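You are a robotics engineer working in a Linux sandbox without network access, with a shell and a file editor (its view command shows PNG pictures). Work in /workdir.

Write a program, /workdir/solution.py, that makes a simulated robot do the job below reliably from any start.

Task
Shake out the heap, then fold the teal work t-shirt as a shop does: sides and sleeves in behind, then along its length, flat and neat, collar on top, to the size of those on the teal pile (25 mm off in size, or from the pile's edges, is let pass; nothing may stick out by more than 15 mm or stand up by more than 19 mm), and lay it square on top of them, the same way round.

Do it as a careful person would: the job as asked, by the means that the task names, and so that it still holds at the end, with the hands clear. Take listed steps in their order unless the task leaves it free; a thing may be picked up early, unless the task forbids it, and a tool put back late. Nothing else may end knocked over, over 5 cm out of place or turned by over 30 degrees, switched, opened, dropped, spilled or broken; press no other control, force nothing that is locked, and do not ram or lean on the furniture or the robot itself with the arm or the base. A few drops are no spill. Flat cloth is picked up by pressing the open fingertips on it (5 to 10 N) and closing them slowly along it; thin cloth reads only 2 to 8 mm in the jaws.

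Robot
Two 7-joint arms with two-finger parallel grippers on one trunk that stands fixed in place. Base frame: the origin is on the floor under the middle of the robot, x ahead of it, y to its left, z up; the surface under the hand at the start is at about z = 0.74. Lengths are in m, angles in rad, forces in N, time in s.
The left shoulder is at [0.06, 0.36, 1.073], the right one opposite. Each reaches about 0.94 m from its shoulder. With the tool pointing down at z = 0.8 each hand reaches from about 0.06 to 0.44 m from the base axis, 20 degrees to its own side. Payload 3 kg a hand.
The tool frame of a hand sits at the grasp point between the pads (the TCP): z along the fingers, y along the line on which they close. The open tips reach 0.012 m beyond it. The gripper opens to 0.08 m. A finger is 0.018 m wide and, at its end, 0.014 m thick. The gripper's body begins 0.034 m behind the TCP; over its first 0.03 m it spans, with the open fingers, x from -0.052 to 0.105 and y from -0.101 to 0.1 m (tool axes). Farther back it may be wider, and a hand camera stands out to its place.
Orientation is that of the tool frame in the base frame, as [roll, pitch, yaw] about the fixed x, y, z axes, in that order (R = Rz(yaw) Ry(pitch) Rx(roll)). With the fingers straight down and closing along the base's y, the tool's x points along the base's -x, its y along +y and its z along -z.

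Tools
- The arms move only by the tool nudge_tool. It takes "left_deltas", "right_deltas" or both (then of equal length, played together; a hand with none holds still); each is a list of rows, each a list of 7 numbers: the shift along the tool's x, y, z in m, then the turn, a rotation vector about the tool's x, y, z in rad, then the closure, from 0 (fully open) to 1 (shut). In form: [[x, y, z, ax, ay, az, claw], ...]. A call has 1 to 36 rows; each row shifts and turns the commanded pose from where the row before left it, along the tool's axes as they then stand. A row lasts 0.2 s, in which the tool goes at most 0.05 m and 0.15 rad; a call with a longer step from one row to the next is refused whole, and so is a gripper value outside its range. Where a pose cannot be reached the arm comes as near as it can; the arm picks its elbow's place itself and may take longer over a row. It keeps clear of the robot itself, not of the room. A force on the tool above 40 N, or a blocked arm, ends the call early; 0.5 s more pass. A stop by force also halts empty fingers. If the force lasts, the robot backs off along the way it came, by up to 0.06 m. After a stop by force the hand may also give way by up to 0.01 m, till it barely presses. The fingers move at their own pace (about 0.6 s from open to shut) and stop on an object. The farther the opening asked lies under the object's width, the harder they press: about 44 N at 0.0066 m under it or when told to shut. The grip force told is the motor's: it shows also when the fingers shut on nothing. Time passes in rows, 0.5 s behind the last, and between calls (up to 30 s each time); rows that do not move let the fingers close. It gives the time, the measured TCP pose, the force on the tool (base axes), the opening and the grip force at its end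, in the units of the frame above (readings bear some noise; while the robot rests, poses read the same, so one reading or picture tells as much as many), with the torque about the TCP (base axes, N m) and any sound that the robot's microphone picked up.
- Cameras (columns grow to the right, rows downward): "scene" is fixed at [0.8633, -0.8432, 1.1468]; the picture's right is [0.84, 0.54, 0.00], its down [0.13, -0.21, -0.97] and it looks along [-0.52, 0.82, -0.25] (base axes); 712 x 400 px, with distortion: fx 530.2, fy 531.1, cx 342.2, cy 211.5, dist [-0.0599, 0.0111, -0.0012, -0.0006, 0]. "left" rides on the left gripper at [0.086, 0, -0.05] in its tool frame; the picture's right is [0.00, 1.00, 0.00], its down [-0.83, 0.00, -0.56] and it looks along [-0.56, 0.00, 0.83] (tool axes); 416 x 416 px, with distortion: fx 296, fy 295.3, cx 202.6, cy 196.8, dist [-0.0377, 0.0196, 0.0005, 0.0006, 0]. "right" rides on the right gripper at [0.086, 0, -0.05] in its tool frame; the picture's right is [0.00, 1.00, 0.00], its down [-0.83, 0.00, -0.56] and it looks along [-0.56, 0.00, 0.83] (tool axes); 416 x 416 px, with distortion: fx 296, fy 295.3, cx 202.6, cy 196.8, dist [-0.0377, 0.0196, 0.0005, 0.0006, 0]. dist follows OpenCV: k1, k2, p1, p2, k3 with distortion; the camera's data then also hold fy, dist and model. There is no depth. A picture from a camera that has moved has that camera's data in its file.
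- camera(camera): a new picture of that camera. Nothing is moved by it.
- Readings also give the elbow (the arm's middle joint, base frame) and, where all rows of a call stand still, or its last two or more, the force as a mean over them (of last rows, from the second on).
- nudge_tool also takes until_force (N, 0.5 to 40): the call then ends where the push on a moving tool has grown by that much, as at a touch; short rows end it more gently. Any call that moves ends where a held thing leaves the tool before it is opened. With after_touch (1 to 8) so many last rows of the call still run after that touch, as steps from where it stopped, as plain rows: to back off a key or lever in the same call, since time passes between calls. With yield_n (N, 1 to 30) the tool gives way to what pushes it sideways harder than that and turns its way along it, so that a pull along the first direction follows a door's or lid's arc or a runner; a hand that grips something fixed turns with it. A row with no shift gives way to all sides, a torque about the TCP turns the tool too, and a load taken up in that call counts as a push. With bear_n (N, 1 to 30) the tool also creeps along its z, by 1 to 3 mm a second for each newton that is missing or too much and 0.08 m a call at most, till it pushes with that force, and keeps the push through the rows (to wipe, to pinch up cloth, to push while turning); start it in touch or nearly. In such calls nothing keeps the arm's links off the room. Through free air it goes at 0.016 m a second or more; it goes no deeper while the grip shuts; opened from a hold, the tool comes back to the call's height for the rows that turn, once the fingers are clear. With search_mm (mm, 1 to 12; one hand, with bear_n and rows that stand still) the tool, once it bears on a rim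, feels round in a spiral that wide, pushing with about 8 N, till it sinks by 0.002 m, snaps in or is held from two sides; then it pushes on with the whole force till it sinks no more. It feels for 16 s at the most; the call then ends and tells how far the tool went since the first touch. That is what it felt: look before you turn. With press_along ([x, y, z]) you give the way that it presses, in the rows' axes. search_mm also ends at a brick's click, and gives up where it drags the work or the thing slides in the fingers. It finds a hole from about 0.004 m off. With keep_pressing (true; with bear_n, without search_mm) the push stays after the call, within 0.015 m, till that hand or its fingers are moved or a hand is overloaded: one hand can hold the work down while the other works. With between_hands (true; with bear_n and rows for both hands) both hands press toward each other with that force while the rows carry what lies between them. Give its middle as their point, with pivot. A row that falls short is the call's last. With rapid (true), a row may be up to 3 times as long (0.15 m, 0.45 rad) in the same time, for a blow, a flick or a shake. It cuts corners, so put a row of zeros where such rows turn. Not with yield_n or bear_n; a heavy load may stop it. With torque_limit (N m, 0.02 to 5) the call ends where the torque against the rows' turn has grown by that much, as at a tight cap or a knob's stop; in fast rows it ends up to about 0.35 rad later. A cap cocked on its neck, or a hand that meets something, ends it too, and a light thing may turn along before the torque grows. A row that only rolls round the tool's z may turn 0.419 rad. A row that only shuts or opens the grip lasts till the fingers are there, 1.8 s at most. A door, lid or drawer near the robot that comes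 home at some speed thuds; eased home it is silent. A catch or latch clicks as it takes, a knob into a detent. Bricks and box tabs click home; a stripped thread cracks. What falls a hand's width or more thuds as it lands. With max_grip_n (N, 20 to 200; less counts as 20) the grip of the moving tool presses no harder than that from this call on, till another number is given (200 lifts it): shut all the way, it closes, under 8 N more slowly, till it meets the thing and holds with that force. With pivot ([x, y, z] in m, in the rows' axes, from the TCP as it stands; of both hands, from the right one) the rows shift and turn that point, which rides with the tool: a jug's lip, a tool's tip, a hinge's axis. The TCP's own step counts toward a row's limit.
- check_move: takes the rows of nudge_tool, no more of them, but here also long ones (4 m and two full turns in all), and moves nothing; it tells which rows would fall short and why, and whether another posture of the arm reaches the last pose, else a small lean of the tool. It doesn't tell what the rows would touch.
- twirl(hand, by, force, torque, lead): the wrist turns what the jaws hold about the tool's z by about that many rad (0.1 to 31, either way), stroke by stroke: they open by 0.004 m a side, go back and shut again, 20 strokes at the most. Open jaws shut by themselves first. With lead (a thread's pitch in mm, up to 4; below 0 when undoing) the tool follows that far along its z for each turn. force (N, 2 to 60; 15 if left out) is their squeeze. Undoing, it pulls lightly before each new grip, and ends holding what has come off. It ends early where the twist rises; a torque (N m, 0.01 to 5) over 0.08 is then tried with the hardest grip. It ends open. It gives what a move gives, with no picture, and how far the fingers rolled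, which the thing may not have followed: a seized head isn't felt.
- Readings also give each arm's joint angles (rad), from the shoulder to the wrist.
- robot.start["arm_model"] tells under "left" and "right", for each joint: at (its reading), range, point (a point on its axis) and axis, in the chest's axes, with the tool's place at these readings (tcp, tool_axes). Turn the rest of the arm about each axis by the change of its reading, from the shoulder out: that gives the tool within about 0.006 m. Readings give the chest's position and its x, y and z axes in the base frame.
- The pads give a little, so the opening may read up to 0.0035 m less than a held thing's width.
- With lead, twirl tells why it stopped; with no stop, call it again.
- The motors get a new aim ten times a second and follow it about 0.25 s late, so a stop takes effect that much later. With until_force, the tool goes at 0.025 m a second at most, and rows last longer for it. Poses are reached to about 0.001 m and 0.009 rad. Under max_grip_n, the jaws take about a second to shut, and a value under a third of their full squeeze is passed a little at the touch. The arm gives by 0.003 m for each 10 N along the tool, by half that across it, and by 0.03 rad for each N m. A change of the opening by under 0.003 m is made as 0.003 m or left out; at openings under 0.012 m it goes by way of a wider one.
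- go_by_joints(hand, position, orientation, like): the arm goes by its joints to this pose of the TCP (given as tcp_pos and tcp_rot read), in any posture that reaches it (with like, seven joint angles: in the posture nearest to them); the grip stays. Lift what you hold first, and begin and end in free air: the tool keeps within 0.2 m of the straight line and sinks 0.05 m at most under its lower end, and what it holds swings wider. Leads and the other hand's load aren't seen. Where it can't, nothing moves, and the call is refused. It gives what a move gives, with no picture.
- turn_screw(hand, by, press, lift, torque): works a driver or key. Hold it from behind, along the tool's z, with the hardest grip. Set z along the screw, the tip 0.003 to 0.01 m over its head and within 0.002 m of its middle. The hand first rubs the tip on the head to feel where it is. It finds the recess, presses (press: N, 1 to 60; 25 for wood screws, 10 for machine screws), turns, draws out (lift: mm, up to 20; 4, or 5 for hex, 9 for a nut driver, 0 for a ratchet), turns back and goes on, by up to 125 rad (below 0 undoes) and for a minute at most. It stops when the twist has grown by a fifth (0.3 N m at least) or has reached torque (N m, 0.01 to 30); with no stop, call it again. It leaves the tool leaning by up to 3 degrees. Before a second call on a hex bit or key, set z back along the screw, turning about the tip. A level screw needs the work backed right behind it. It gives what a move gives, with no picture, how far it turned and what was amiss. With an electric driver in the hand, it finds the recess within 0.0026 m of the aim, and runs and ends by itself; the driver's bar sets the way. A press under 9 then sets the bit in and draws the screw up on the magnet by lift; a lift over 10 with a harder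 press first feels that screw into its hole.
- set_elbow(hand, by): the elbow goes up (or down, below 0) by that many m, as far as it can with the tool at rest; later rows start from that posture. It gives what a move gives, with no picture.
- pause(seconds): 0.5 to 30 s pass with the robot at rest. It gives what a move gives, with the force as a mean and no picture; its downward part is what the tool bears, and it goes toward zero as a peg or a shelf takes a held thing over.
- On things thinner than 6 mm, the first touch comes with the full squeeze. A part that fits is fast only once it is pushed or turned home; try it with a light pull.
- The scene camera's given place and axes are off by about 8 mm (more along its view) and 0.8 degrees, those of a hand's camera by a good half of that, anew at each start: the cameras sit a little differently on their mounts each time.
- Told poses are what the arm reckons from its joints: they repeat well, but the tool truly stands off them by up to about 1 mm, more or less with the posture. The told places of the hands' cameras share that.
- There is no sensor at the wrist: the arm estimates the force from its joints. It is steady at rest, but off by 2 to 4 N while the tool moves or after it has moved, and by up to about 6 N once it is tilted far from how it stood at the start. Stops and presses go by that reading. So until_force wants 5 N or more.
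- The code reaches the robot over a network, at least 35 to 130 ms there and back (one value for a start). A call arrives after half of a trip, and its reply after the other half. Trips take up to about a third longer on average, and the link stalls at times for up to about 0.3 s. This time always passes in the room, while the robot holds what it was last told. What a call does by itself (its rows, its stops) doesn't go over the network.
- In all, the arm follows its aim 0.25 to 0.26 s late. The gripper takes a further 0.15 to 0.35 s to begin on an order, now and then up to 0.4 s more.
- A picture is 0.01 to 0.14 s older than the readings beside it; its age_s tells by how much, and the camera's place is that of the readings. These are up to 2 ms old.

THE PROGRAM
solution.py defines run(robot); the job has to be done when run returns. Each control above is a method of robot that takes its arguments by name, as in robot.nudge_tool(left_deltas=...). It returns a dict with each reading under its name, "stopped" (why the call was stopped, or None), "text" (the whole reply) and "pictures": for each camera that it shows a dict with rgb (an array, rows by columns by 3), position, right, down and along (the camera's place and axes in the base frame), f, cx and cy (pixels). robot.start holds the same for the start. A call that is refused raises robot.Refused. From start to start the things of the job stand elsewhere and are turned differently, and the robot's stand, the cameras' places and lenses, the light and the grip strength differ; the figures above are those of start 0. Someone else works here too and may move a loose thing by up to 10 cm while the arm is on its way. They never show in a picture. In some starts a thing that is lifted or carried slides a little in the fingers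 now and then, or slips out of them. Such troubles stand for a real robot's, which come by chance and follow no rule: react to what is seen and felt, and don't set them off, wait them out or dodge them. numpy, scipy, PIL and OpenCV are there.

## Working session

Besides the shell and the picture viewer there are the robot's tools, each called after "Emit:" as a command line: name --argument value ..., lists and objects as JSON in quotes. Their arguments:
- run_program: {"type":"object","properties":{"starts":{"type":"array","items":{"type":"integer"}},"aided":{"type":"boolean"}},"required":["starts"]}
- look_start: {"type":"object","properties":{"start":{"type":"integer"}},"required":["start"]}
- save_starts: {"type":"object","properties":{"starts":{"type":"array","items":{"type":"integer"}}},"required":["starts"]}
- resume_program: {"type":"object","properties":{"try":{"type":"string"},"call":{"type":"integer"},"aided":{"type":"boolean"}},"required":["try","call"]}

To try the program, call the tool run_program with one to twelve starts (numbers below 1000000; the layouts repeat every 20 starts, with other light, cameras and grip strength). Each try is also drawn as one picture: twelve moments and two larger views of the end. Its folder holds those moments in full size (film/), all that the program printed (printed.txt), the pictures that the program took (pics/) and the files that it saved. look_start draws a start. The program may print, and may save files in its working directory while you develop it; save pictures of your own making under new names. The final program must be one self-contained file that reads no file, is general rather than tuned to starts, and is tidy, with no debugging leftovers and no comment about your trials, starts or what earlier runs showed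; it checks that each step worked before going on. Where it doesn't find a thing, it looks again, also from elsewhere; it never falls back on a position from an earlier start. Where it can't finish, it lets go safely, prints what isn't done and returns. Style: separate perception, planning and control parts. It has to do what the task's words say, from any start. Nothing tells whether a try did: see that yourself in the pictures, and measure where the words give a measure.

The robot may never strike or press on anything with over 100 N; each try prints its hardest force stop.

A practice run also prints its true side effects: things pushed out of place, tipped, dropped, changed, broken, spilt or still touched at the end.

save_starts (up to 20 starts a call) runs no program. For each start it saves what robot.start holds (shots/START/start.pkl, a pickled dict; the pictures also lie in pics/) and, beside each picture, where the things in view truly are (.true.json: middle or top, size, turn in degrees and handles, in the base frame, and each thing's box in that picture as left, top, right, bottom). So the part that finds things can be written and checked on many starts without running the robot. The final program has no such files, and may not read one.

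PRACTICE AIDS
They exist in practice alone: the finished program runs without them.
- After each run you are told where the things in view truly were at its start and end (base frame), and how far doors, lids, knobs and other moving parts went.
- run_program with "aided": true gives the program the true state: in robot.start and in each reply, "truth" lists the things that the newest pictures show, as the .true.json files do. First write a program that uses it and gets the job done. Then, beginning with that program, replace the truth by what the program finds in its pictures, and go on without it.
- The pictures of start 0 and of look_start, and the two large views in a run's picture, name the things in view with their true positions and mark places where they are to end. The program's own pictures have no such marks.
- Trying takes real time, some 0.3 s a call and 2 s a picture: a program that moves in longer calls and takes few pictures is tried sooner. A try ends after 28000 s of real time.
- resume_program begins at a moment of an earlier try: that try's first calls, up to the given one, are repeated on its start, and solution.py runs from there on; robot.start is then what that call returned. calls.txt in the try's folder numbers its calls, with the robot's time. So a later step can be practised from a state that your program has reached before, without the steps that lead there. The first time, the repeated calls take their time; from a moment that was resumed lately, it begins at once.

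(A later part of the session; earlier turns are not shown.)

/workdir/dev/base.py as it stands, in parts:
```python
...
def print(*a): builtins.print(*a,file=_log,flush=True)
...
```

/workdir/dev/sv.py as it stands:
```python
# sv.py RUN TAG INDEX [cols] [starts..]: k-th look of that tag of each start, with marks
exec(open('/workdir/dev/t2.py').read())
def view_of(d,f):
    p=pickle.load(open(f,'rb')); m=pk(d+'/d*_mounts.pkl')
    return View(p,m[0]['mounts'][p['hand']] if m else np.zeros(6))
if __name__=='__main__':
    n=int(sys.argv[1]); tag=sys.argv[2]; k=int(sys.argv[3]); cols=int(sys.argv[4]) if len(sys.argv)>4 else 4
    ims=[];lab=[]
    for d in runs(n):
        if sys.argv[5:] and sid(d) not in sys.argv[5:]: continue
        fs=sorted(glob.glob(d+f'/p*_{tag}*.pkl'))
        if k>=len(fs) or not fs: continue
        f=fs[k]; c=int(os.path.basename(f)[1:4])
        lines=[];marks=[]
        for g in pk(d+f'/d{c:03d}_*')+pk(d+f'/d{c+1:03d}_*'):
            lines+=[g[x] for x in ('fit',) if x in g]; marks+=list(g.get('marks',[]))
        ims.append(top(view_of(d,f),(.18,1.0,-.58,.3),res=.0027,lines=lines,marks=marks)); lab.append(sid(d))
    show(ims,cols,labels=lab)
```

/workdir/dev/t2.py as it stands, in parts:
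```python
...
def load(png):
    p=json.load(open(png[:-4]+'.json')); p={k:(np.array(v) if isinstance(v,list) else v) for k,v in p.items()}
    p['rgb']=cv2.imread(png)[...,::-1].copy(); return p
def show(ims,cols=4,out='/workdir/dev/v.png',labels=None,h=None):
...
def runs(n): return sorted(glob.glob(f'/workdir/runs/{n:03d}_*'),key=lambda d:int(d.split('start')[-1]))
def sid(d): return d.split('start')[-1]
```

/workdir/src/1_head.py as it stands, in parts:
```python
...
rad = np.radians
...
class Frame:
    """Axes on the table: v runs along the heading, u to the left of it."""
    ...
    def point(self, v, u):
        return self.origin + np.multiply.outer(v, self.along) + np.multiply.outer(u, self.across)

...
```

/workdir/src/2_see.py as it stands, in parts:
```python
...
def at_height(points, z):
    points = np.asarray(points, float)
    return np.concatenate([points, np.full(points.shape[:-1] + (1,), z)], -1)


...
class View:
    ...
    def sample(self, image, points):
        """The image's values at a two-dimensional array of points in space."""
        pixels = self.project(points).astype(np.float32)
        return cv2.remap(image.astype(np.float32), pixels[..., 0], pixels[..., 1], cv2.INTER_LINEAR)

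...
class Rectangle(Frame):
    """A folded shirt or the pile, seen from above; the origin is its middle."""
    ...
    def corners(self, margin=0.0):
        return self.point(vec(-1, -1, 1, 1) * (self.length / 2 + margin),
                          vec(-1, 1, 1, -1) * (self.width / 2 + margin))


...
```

View /workdir/dev/v.png

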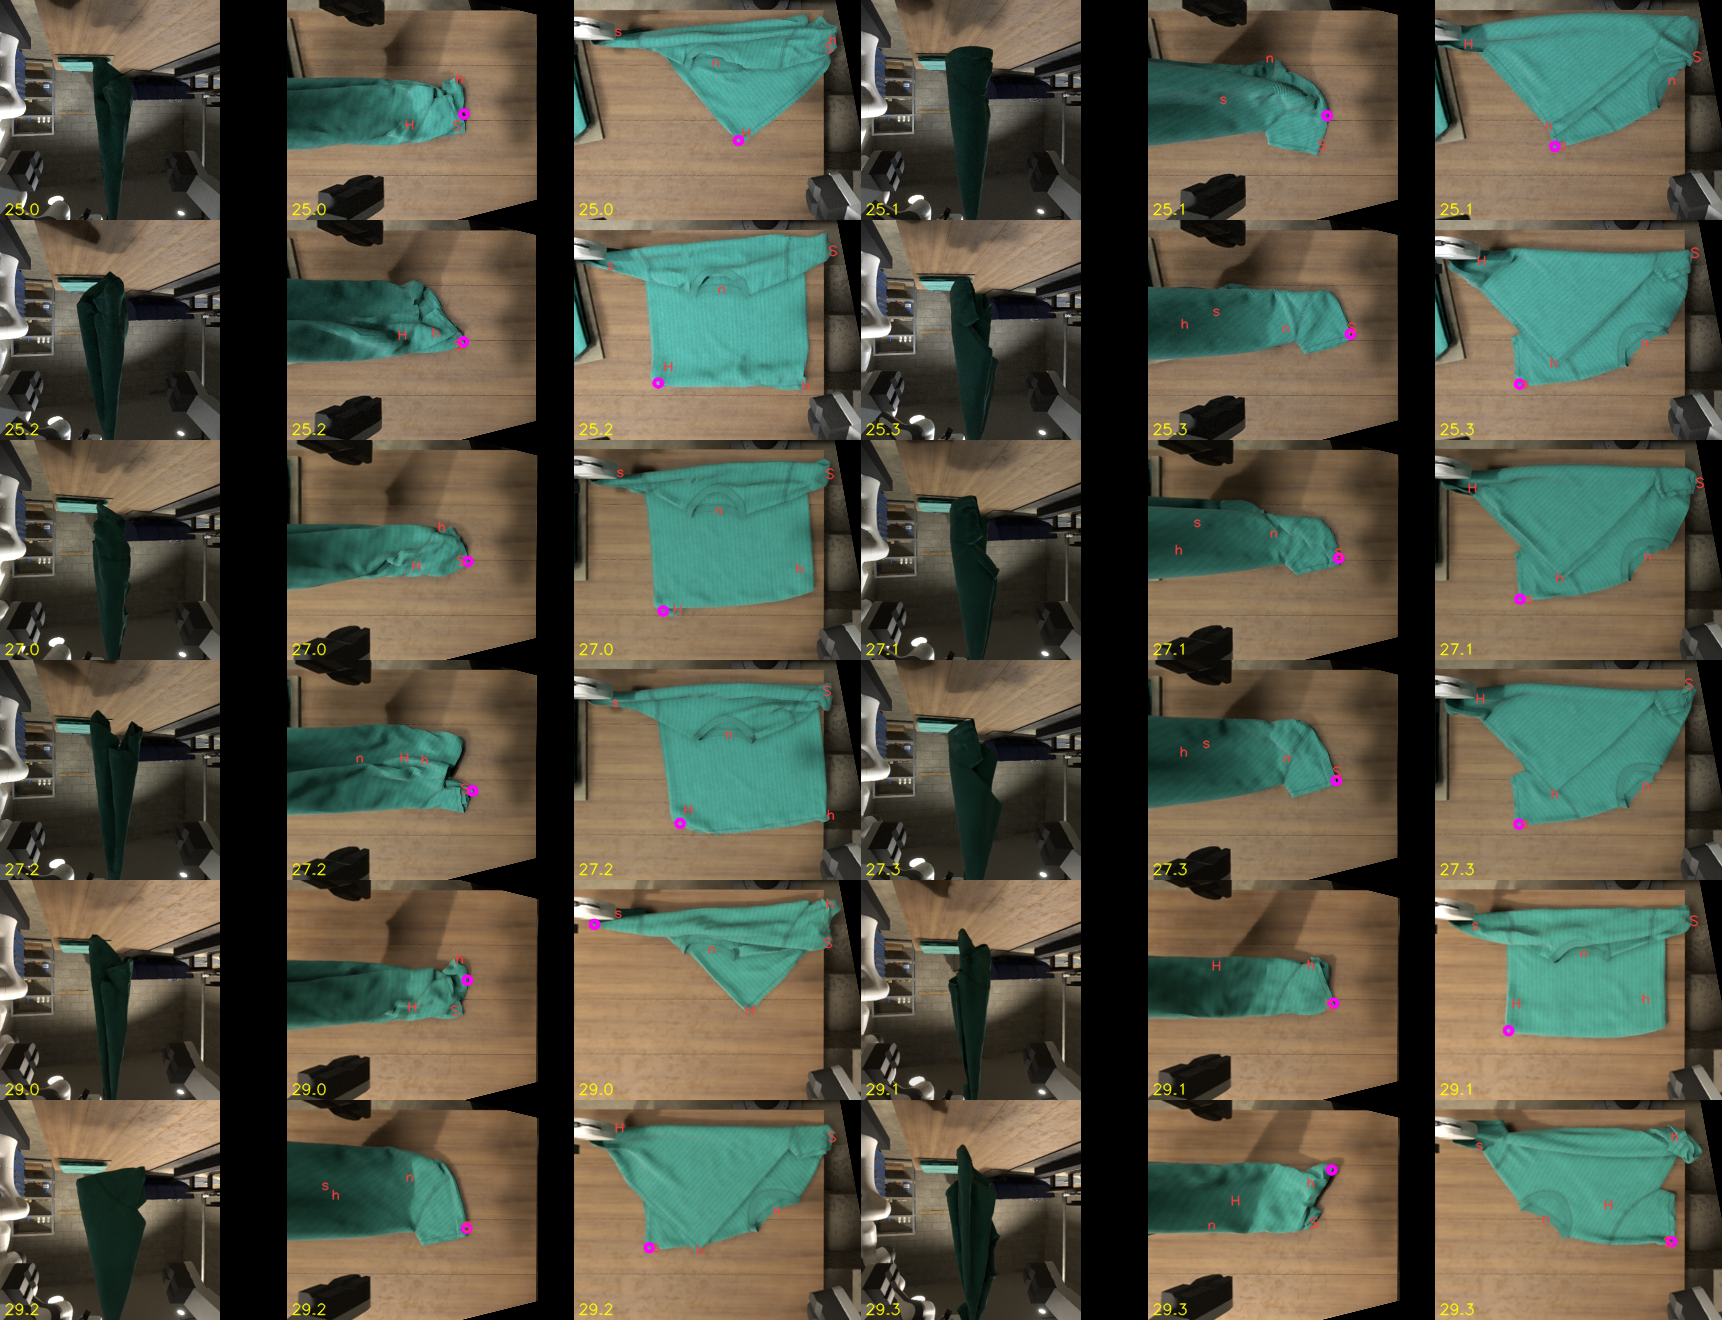

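```bash
cd /workdir; cat > dev/st.py <<'E'
# stereo height maps
exec(open('/workdir/dev/sv.py').read().split("if __name__")[0])
def sweep(views,fr,vr,ur,zs,res=.002,win=4):
    Vv,Uu=np.meshgrid(np.arange(*vr,res),np.arange(*ur,res),indexing='ij'); P=fr.point(Vv,Uu); C=[]
    G=[]
    for v in views:
        g=np.log(v.rgb.astype(np.float32).mean(2)+6); G.append(cv2.GaussianBlur(g,(0,0),.6))
    B=lambda a,s:cv2.GaussianBlur(a,(0,0),s)
    for z in zs:
        I=[v.sample(g,at_height(P,z)) for v,g in zip(views,G)]; I=[i-B(i,5) for i in I]; I=[i/np.sqrt(B(i*i,win)+1e-5) for i in I]
        C.append(np.mean([B(I[a]*I[b],win) for a in range(len(I)) for b in range(a)],0))
    C=1-np.array(C); S=np.zeros_like(C)
    from scipy.ndimage import grey_erosion
    pen=-np.minimum(abs(np.arange(-12,13))*.05,.6)[:,None]
    for ax in (1,2):
        for sg in (1,-1):
            c=np.moveaxis(C,ax,0)[::sg]; L=c[0]; o=[L]
            for k in range(1,len(c)):
                m=L.min(0); L=c[k]+np.minimum(grey_erosion(L,structure=pen,mode='nearest'),m+.9)-m; o.append(L)
            S+=np.moveaxis(np.array(o)[::sg],0,ax)
    H=zs[S.argmin(0)]; H=cv2.medianBlur(H.astype(np.float32),5)
    pts=np.dstack([P,H]); rgb=views[-1].sample(views[-1].rgb,pts); cl=np.all([v.sample(v.cloth,pts)>.5 for v in views],0)
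    return H,rgb,cl
def paint(H,cl,lo,hi):
    im=cv2.applyColorMap(np.clip((H-lo)/(hi-lo)*255,0,255).astype(np.uint8),cv2.COLORMAP_TURBO)[...,::-1].copy(); im[~cl]//=4; return im
def bright(im):
    g=im.astype(float); sel=g[...,1]>g[...,0]*1.25; m=np.median(g[...,1][sel]) if sel.any() else 100
    return np.clip(g*125/m,0,255).astype(np.uint8)
def true_pile(d):
    for f in sorted(glob.glob(d+'/p*.pkl'))[::-1]:
        t=[q for q in pickle.load(open(f,'rb'))['truth'] or [] if 'folded' in q['name']]
        if t: q=max(t,key=lambda q:q['centre'][2]); return Rectangle(q['centre'][:2],rad(q['yaw']+90),.372,.286)
if __name__=='__main__':
    n=int(sys.argv[1]); ims=[];lab=[]
    for d in runs(n):
        if sys.argv[2:] and sid(d) not in sys.argv[2:]: continue
        R=sorted(glob.glob(d+'/p*_dev_stereo_right.pkl'))[-4:-1]
        if not R: continue
        p=true_pile(d); H,rgb,cl=sweep([view_of(d,f) for f in R],p,(-.22,.22),(-.19,.19),np.arange(.775,.845,.001))
        inner=np.zeros_like(cl); inner[32:-32,38:-38]=1
        print(sid(d),'top pct 10/50/90/99.5',(np.percentile(H[inner&cl],[10,50,90,99.5])-.788)*1000)
        for im in (bright(rgb),paint(H,cl,.788,.838)):
            im=cv2.resize(im,None,fx=1.5,fy=1.5); cv2.rectangle(im,(int(47*.75),int(34*.75)),(int(333*.75),int(406*.75)),(255,255,255),1); ims.append(im); lab.append(sid(d))
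    show(ims,6,labels=lab)
E
python3 dev/st.py 30
```

```text
20 top pct 10/50/90/99.5 [ 7. 21. 33. 45.]
23 top pct 10/50/90/99.5 [ 9. 19. 30. 38.]
28 top pct 10/50/90/99.5 [ 4. 18. 33. 38.]
32 top pct 10/50/90/99.5 [ 9. 21. 31. 38.]
34 top pct 10/50/90/99.5 [ 8. 20. 34. 40.]
36 top pct 10/50/90/99.5 [ 7. 22. 36. 41.]
```

View /workdir/dev/v.png

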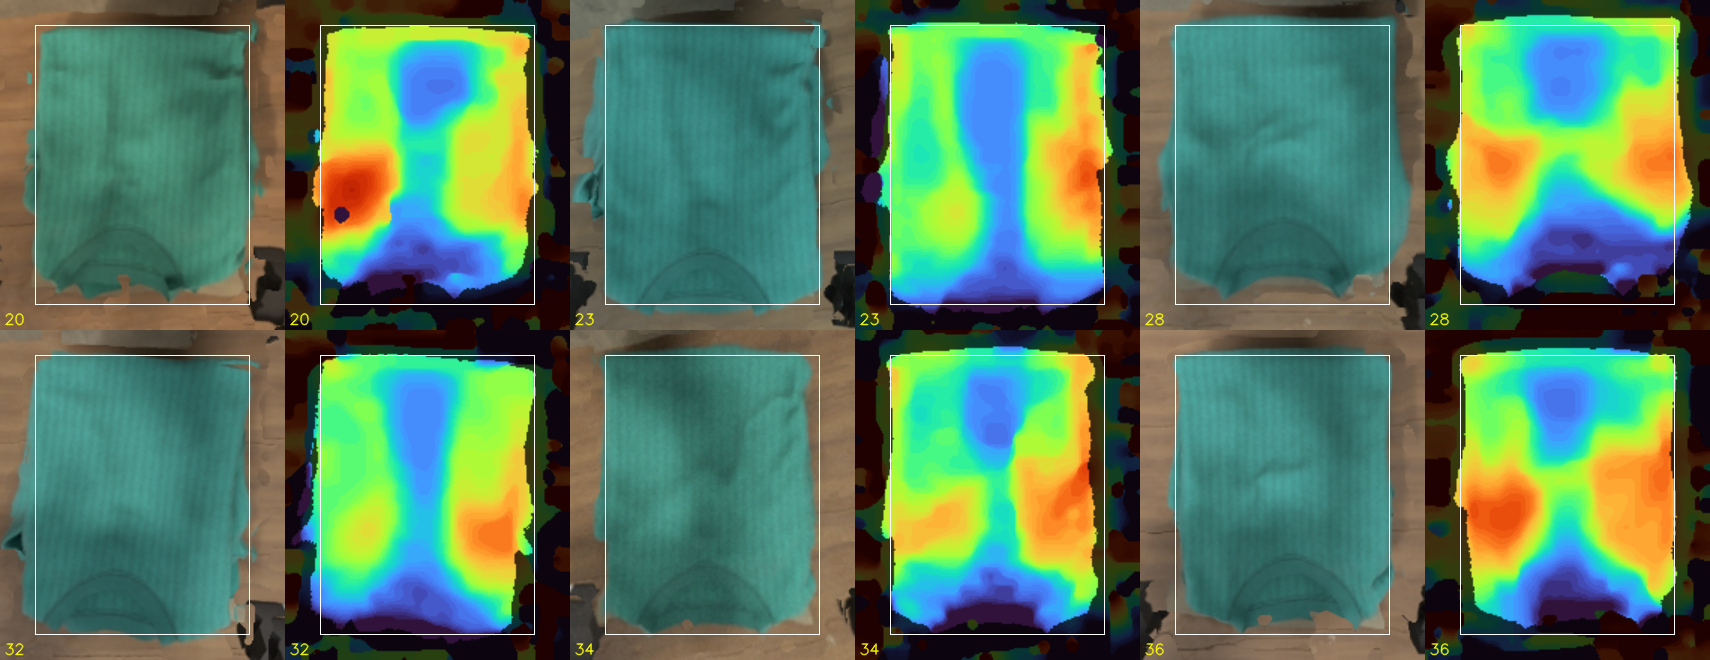

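```bash
cd /workdir; cat > dev/st2.py <<'E'
# st2.py RUN K [starts]: stereo of the K-th survey counted from the first side fold (0 flat, 1 one side, 2 strip, 3 packet)
exec(open('/workdir/dev/st.py').read().split("if __name__=='__main__':\n    n=int(sys.argv[1]); ims=[];lab=[]")[0])
n=int(sys.argv[1]); ims=[];lab=[]; K=int(sys.argv[2])
for d in runs(n):
    if sys.argv[3:] and sid(d) not in sys.argv[3:]: continue
    g=sorted(glob.glob(d+'/d*_grips.pkl'))
    if not g: continue
    c=int(os.path.basename(g[0])[1:4])
    L=[f for f in sorted(glob.glob(d+'/p*_survey_left.pkl')) if int(os.path.basename(f)[1:4])>=c-1]; R=[f for f in sorted(glob.glob(d+'/p*_survey_right.pkl')) if int(os.path.basename(f)[1:4])>=c-1]
    if len(R)<=K: continue
    fr=Frame((0.25,-0.125),rad(6)); w=.38 if K<2 else .2
    vs=[view_of(d,f) for f in (R[K],L[K])]
    H,rgb,cl=sweep(vs,fr,(-.03,.68 if K<3 else .45),(-w,w),np.arange(.72,.80,.001))
    for im in (bright(rgb),paint(H,cl,.74,.79)): ims.append(cv2.resize(im,None,fx=1.25,fy=1.25) if K>1 else im); lab.append(sid(d))
show(ims,6 if K>1 else 4,labels=lab)
E
python3 dev/st2.py 30 2
```

```text
(no output)
```

View /workdir/dev/v.png

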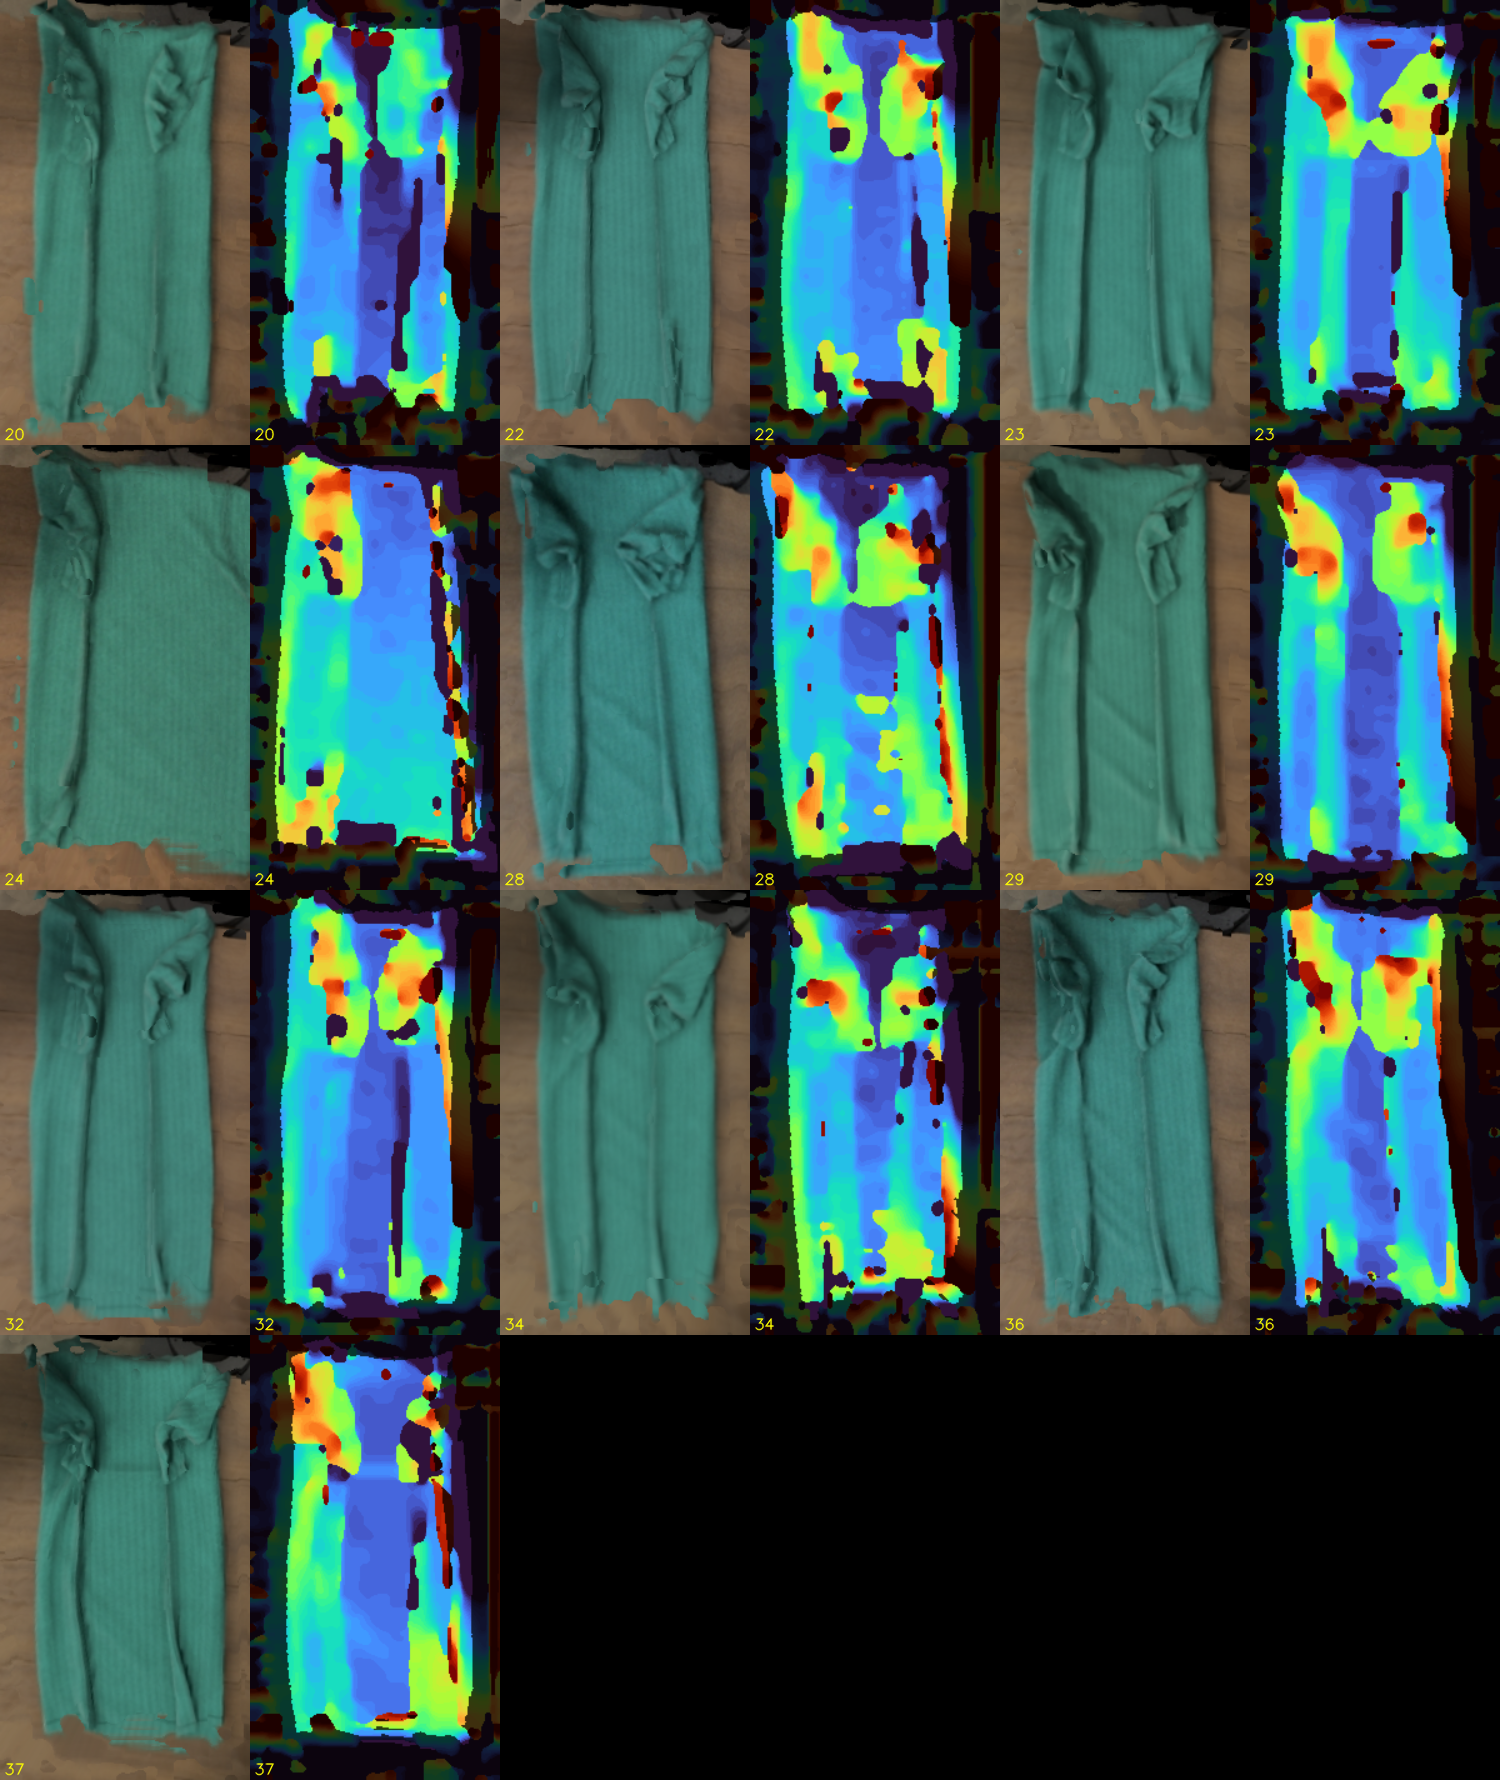

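```bash
cd /workdir; cat > dev/g4.py <<'E'
exec(open('/workdir/dev/st.py').read().split("if __name__=='__main__':\n    n=int(sys.argv[1]); ims=[];lab=[]")[0])
ims=[];lab=[]
for s in ('24','28','25'):
    d='/workdir/runs/030_start'+s
    best=None
    f=sorted(glob.glob(d+'/p*_survey_right.pkl'))[0]; v=view_of(d,f)
    t=[q for q in pickle.load(open(f,'rb'))['truth'] if 'folded' in q['name']]; q=max(t,key=lambda q:q['centre'][2]); p=Rectangle(q['centre'][:2],rad(q['yaw']+90),.372,.286)
    c=p.origin; ims.append(bright(top(v,(c[0]-.22,c[0]+.22,c[1]-.2,c[1]+.2),res=.001,z=.786,lines=[p.corners()],grid=False))); lab.append(s)
show(ims,3,labels=lab,out='dev/v1.png')
ims=[];lab=[]
for d in runs(30):
    g=sorted(glob.glob(d+'/d*_grips.pkl'))
    if not g: continue
    c=int(os.path.basename(g[0])[1:4]); m=pickle.load(open(g[0],'rb'))['marks']
    a=bright(top(view_of(d,glob.glob(d+f'/p{c:03d}*')[0]),(.2,.55,-.5,-.12),res=.002,marks=m[:1])); b=bright(top(view_of(d,glob.glob(d+f'/p{c-1:03d}*')[0]),(.2,.55,-.12,.28),res=.002))
    ims.append(np.hstack([a,b])); lab.append(sid(d))
show(ims,3,labels=lab,out='dev/v2.png')
a,b=cv2.imread('dev/v1.png'),cv2.imread('dev/v2.png'); W=max(a.shape[1],b.shape[1]); P=lambda i:np.pad(i,((0,0),(0,W-i.shape[1]),(0,0))); cv2.imwrite('dev/v.png',np.vstack([P(a),P(b)]))
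E
python3 dev/g4.py
```

```text
Traceback (most recent call last):
  File "/workdir/dev/g4.py", line 7, in <module>
    t=[q for q in pickle.load(open(f,'rb'))['truth'] if 'folded' in q['name']]; q=max(t,key=lambda q:q['centre'][2]); p=Rectangle(q['centre'][:2],rad(q['yaw']+90),.372,.286)
                                                                                  ~~~^^^^^^^^^^^^^^^^^^^^^^^^^^^^^^^
ValueError: max() iterable argument is empty
```

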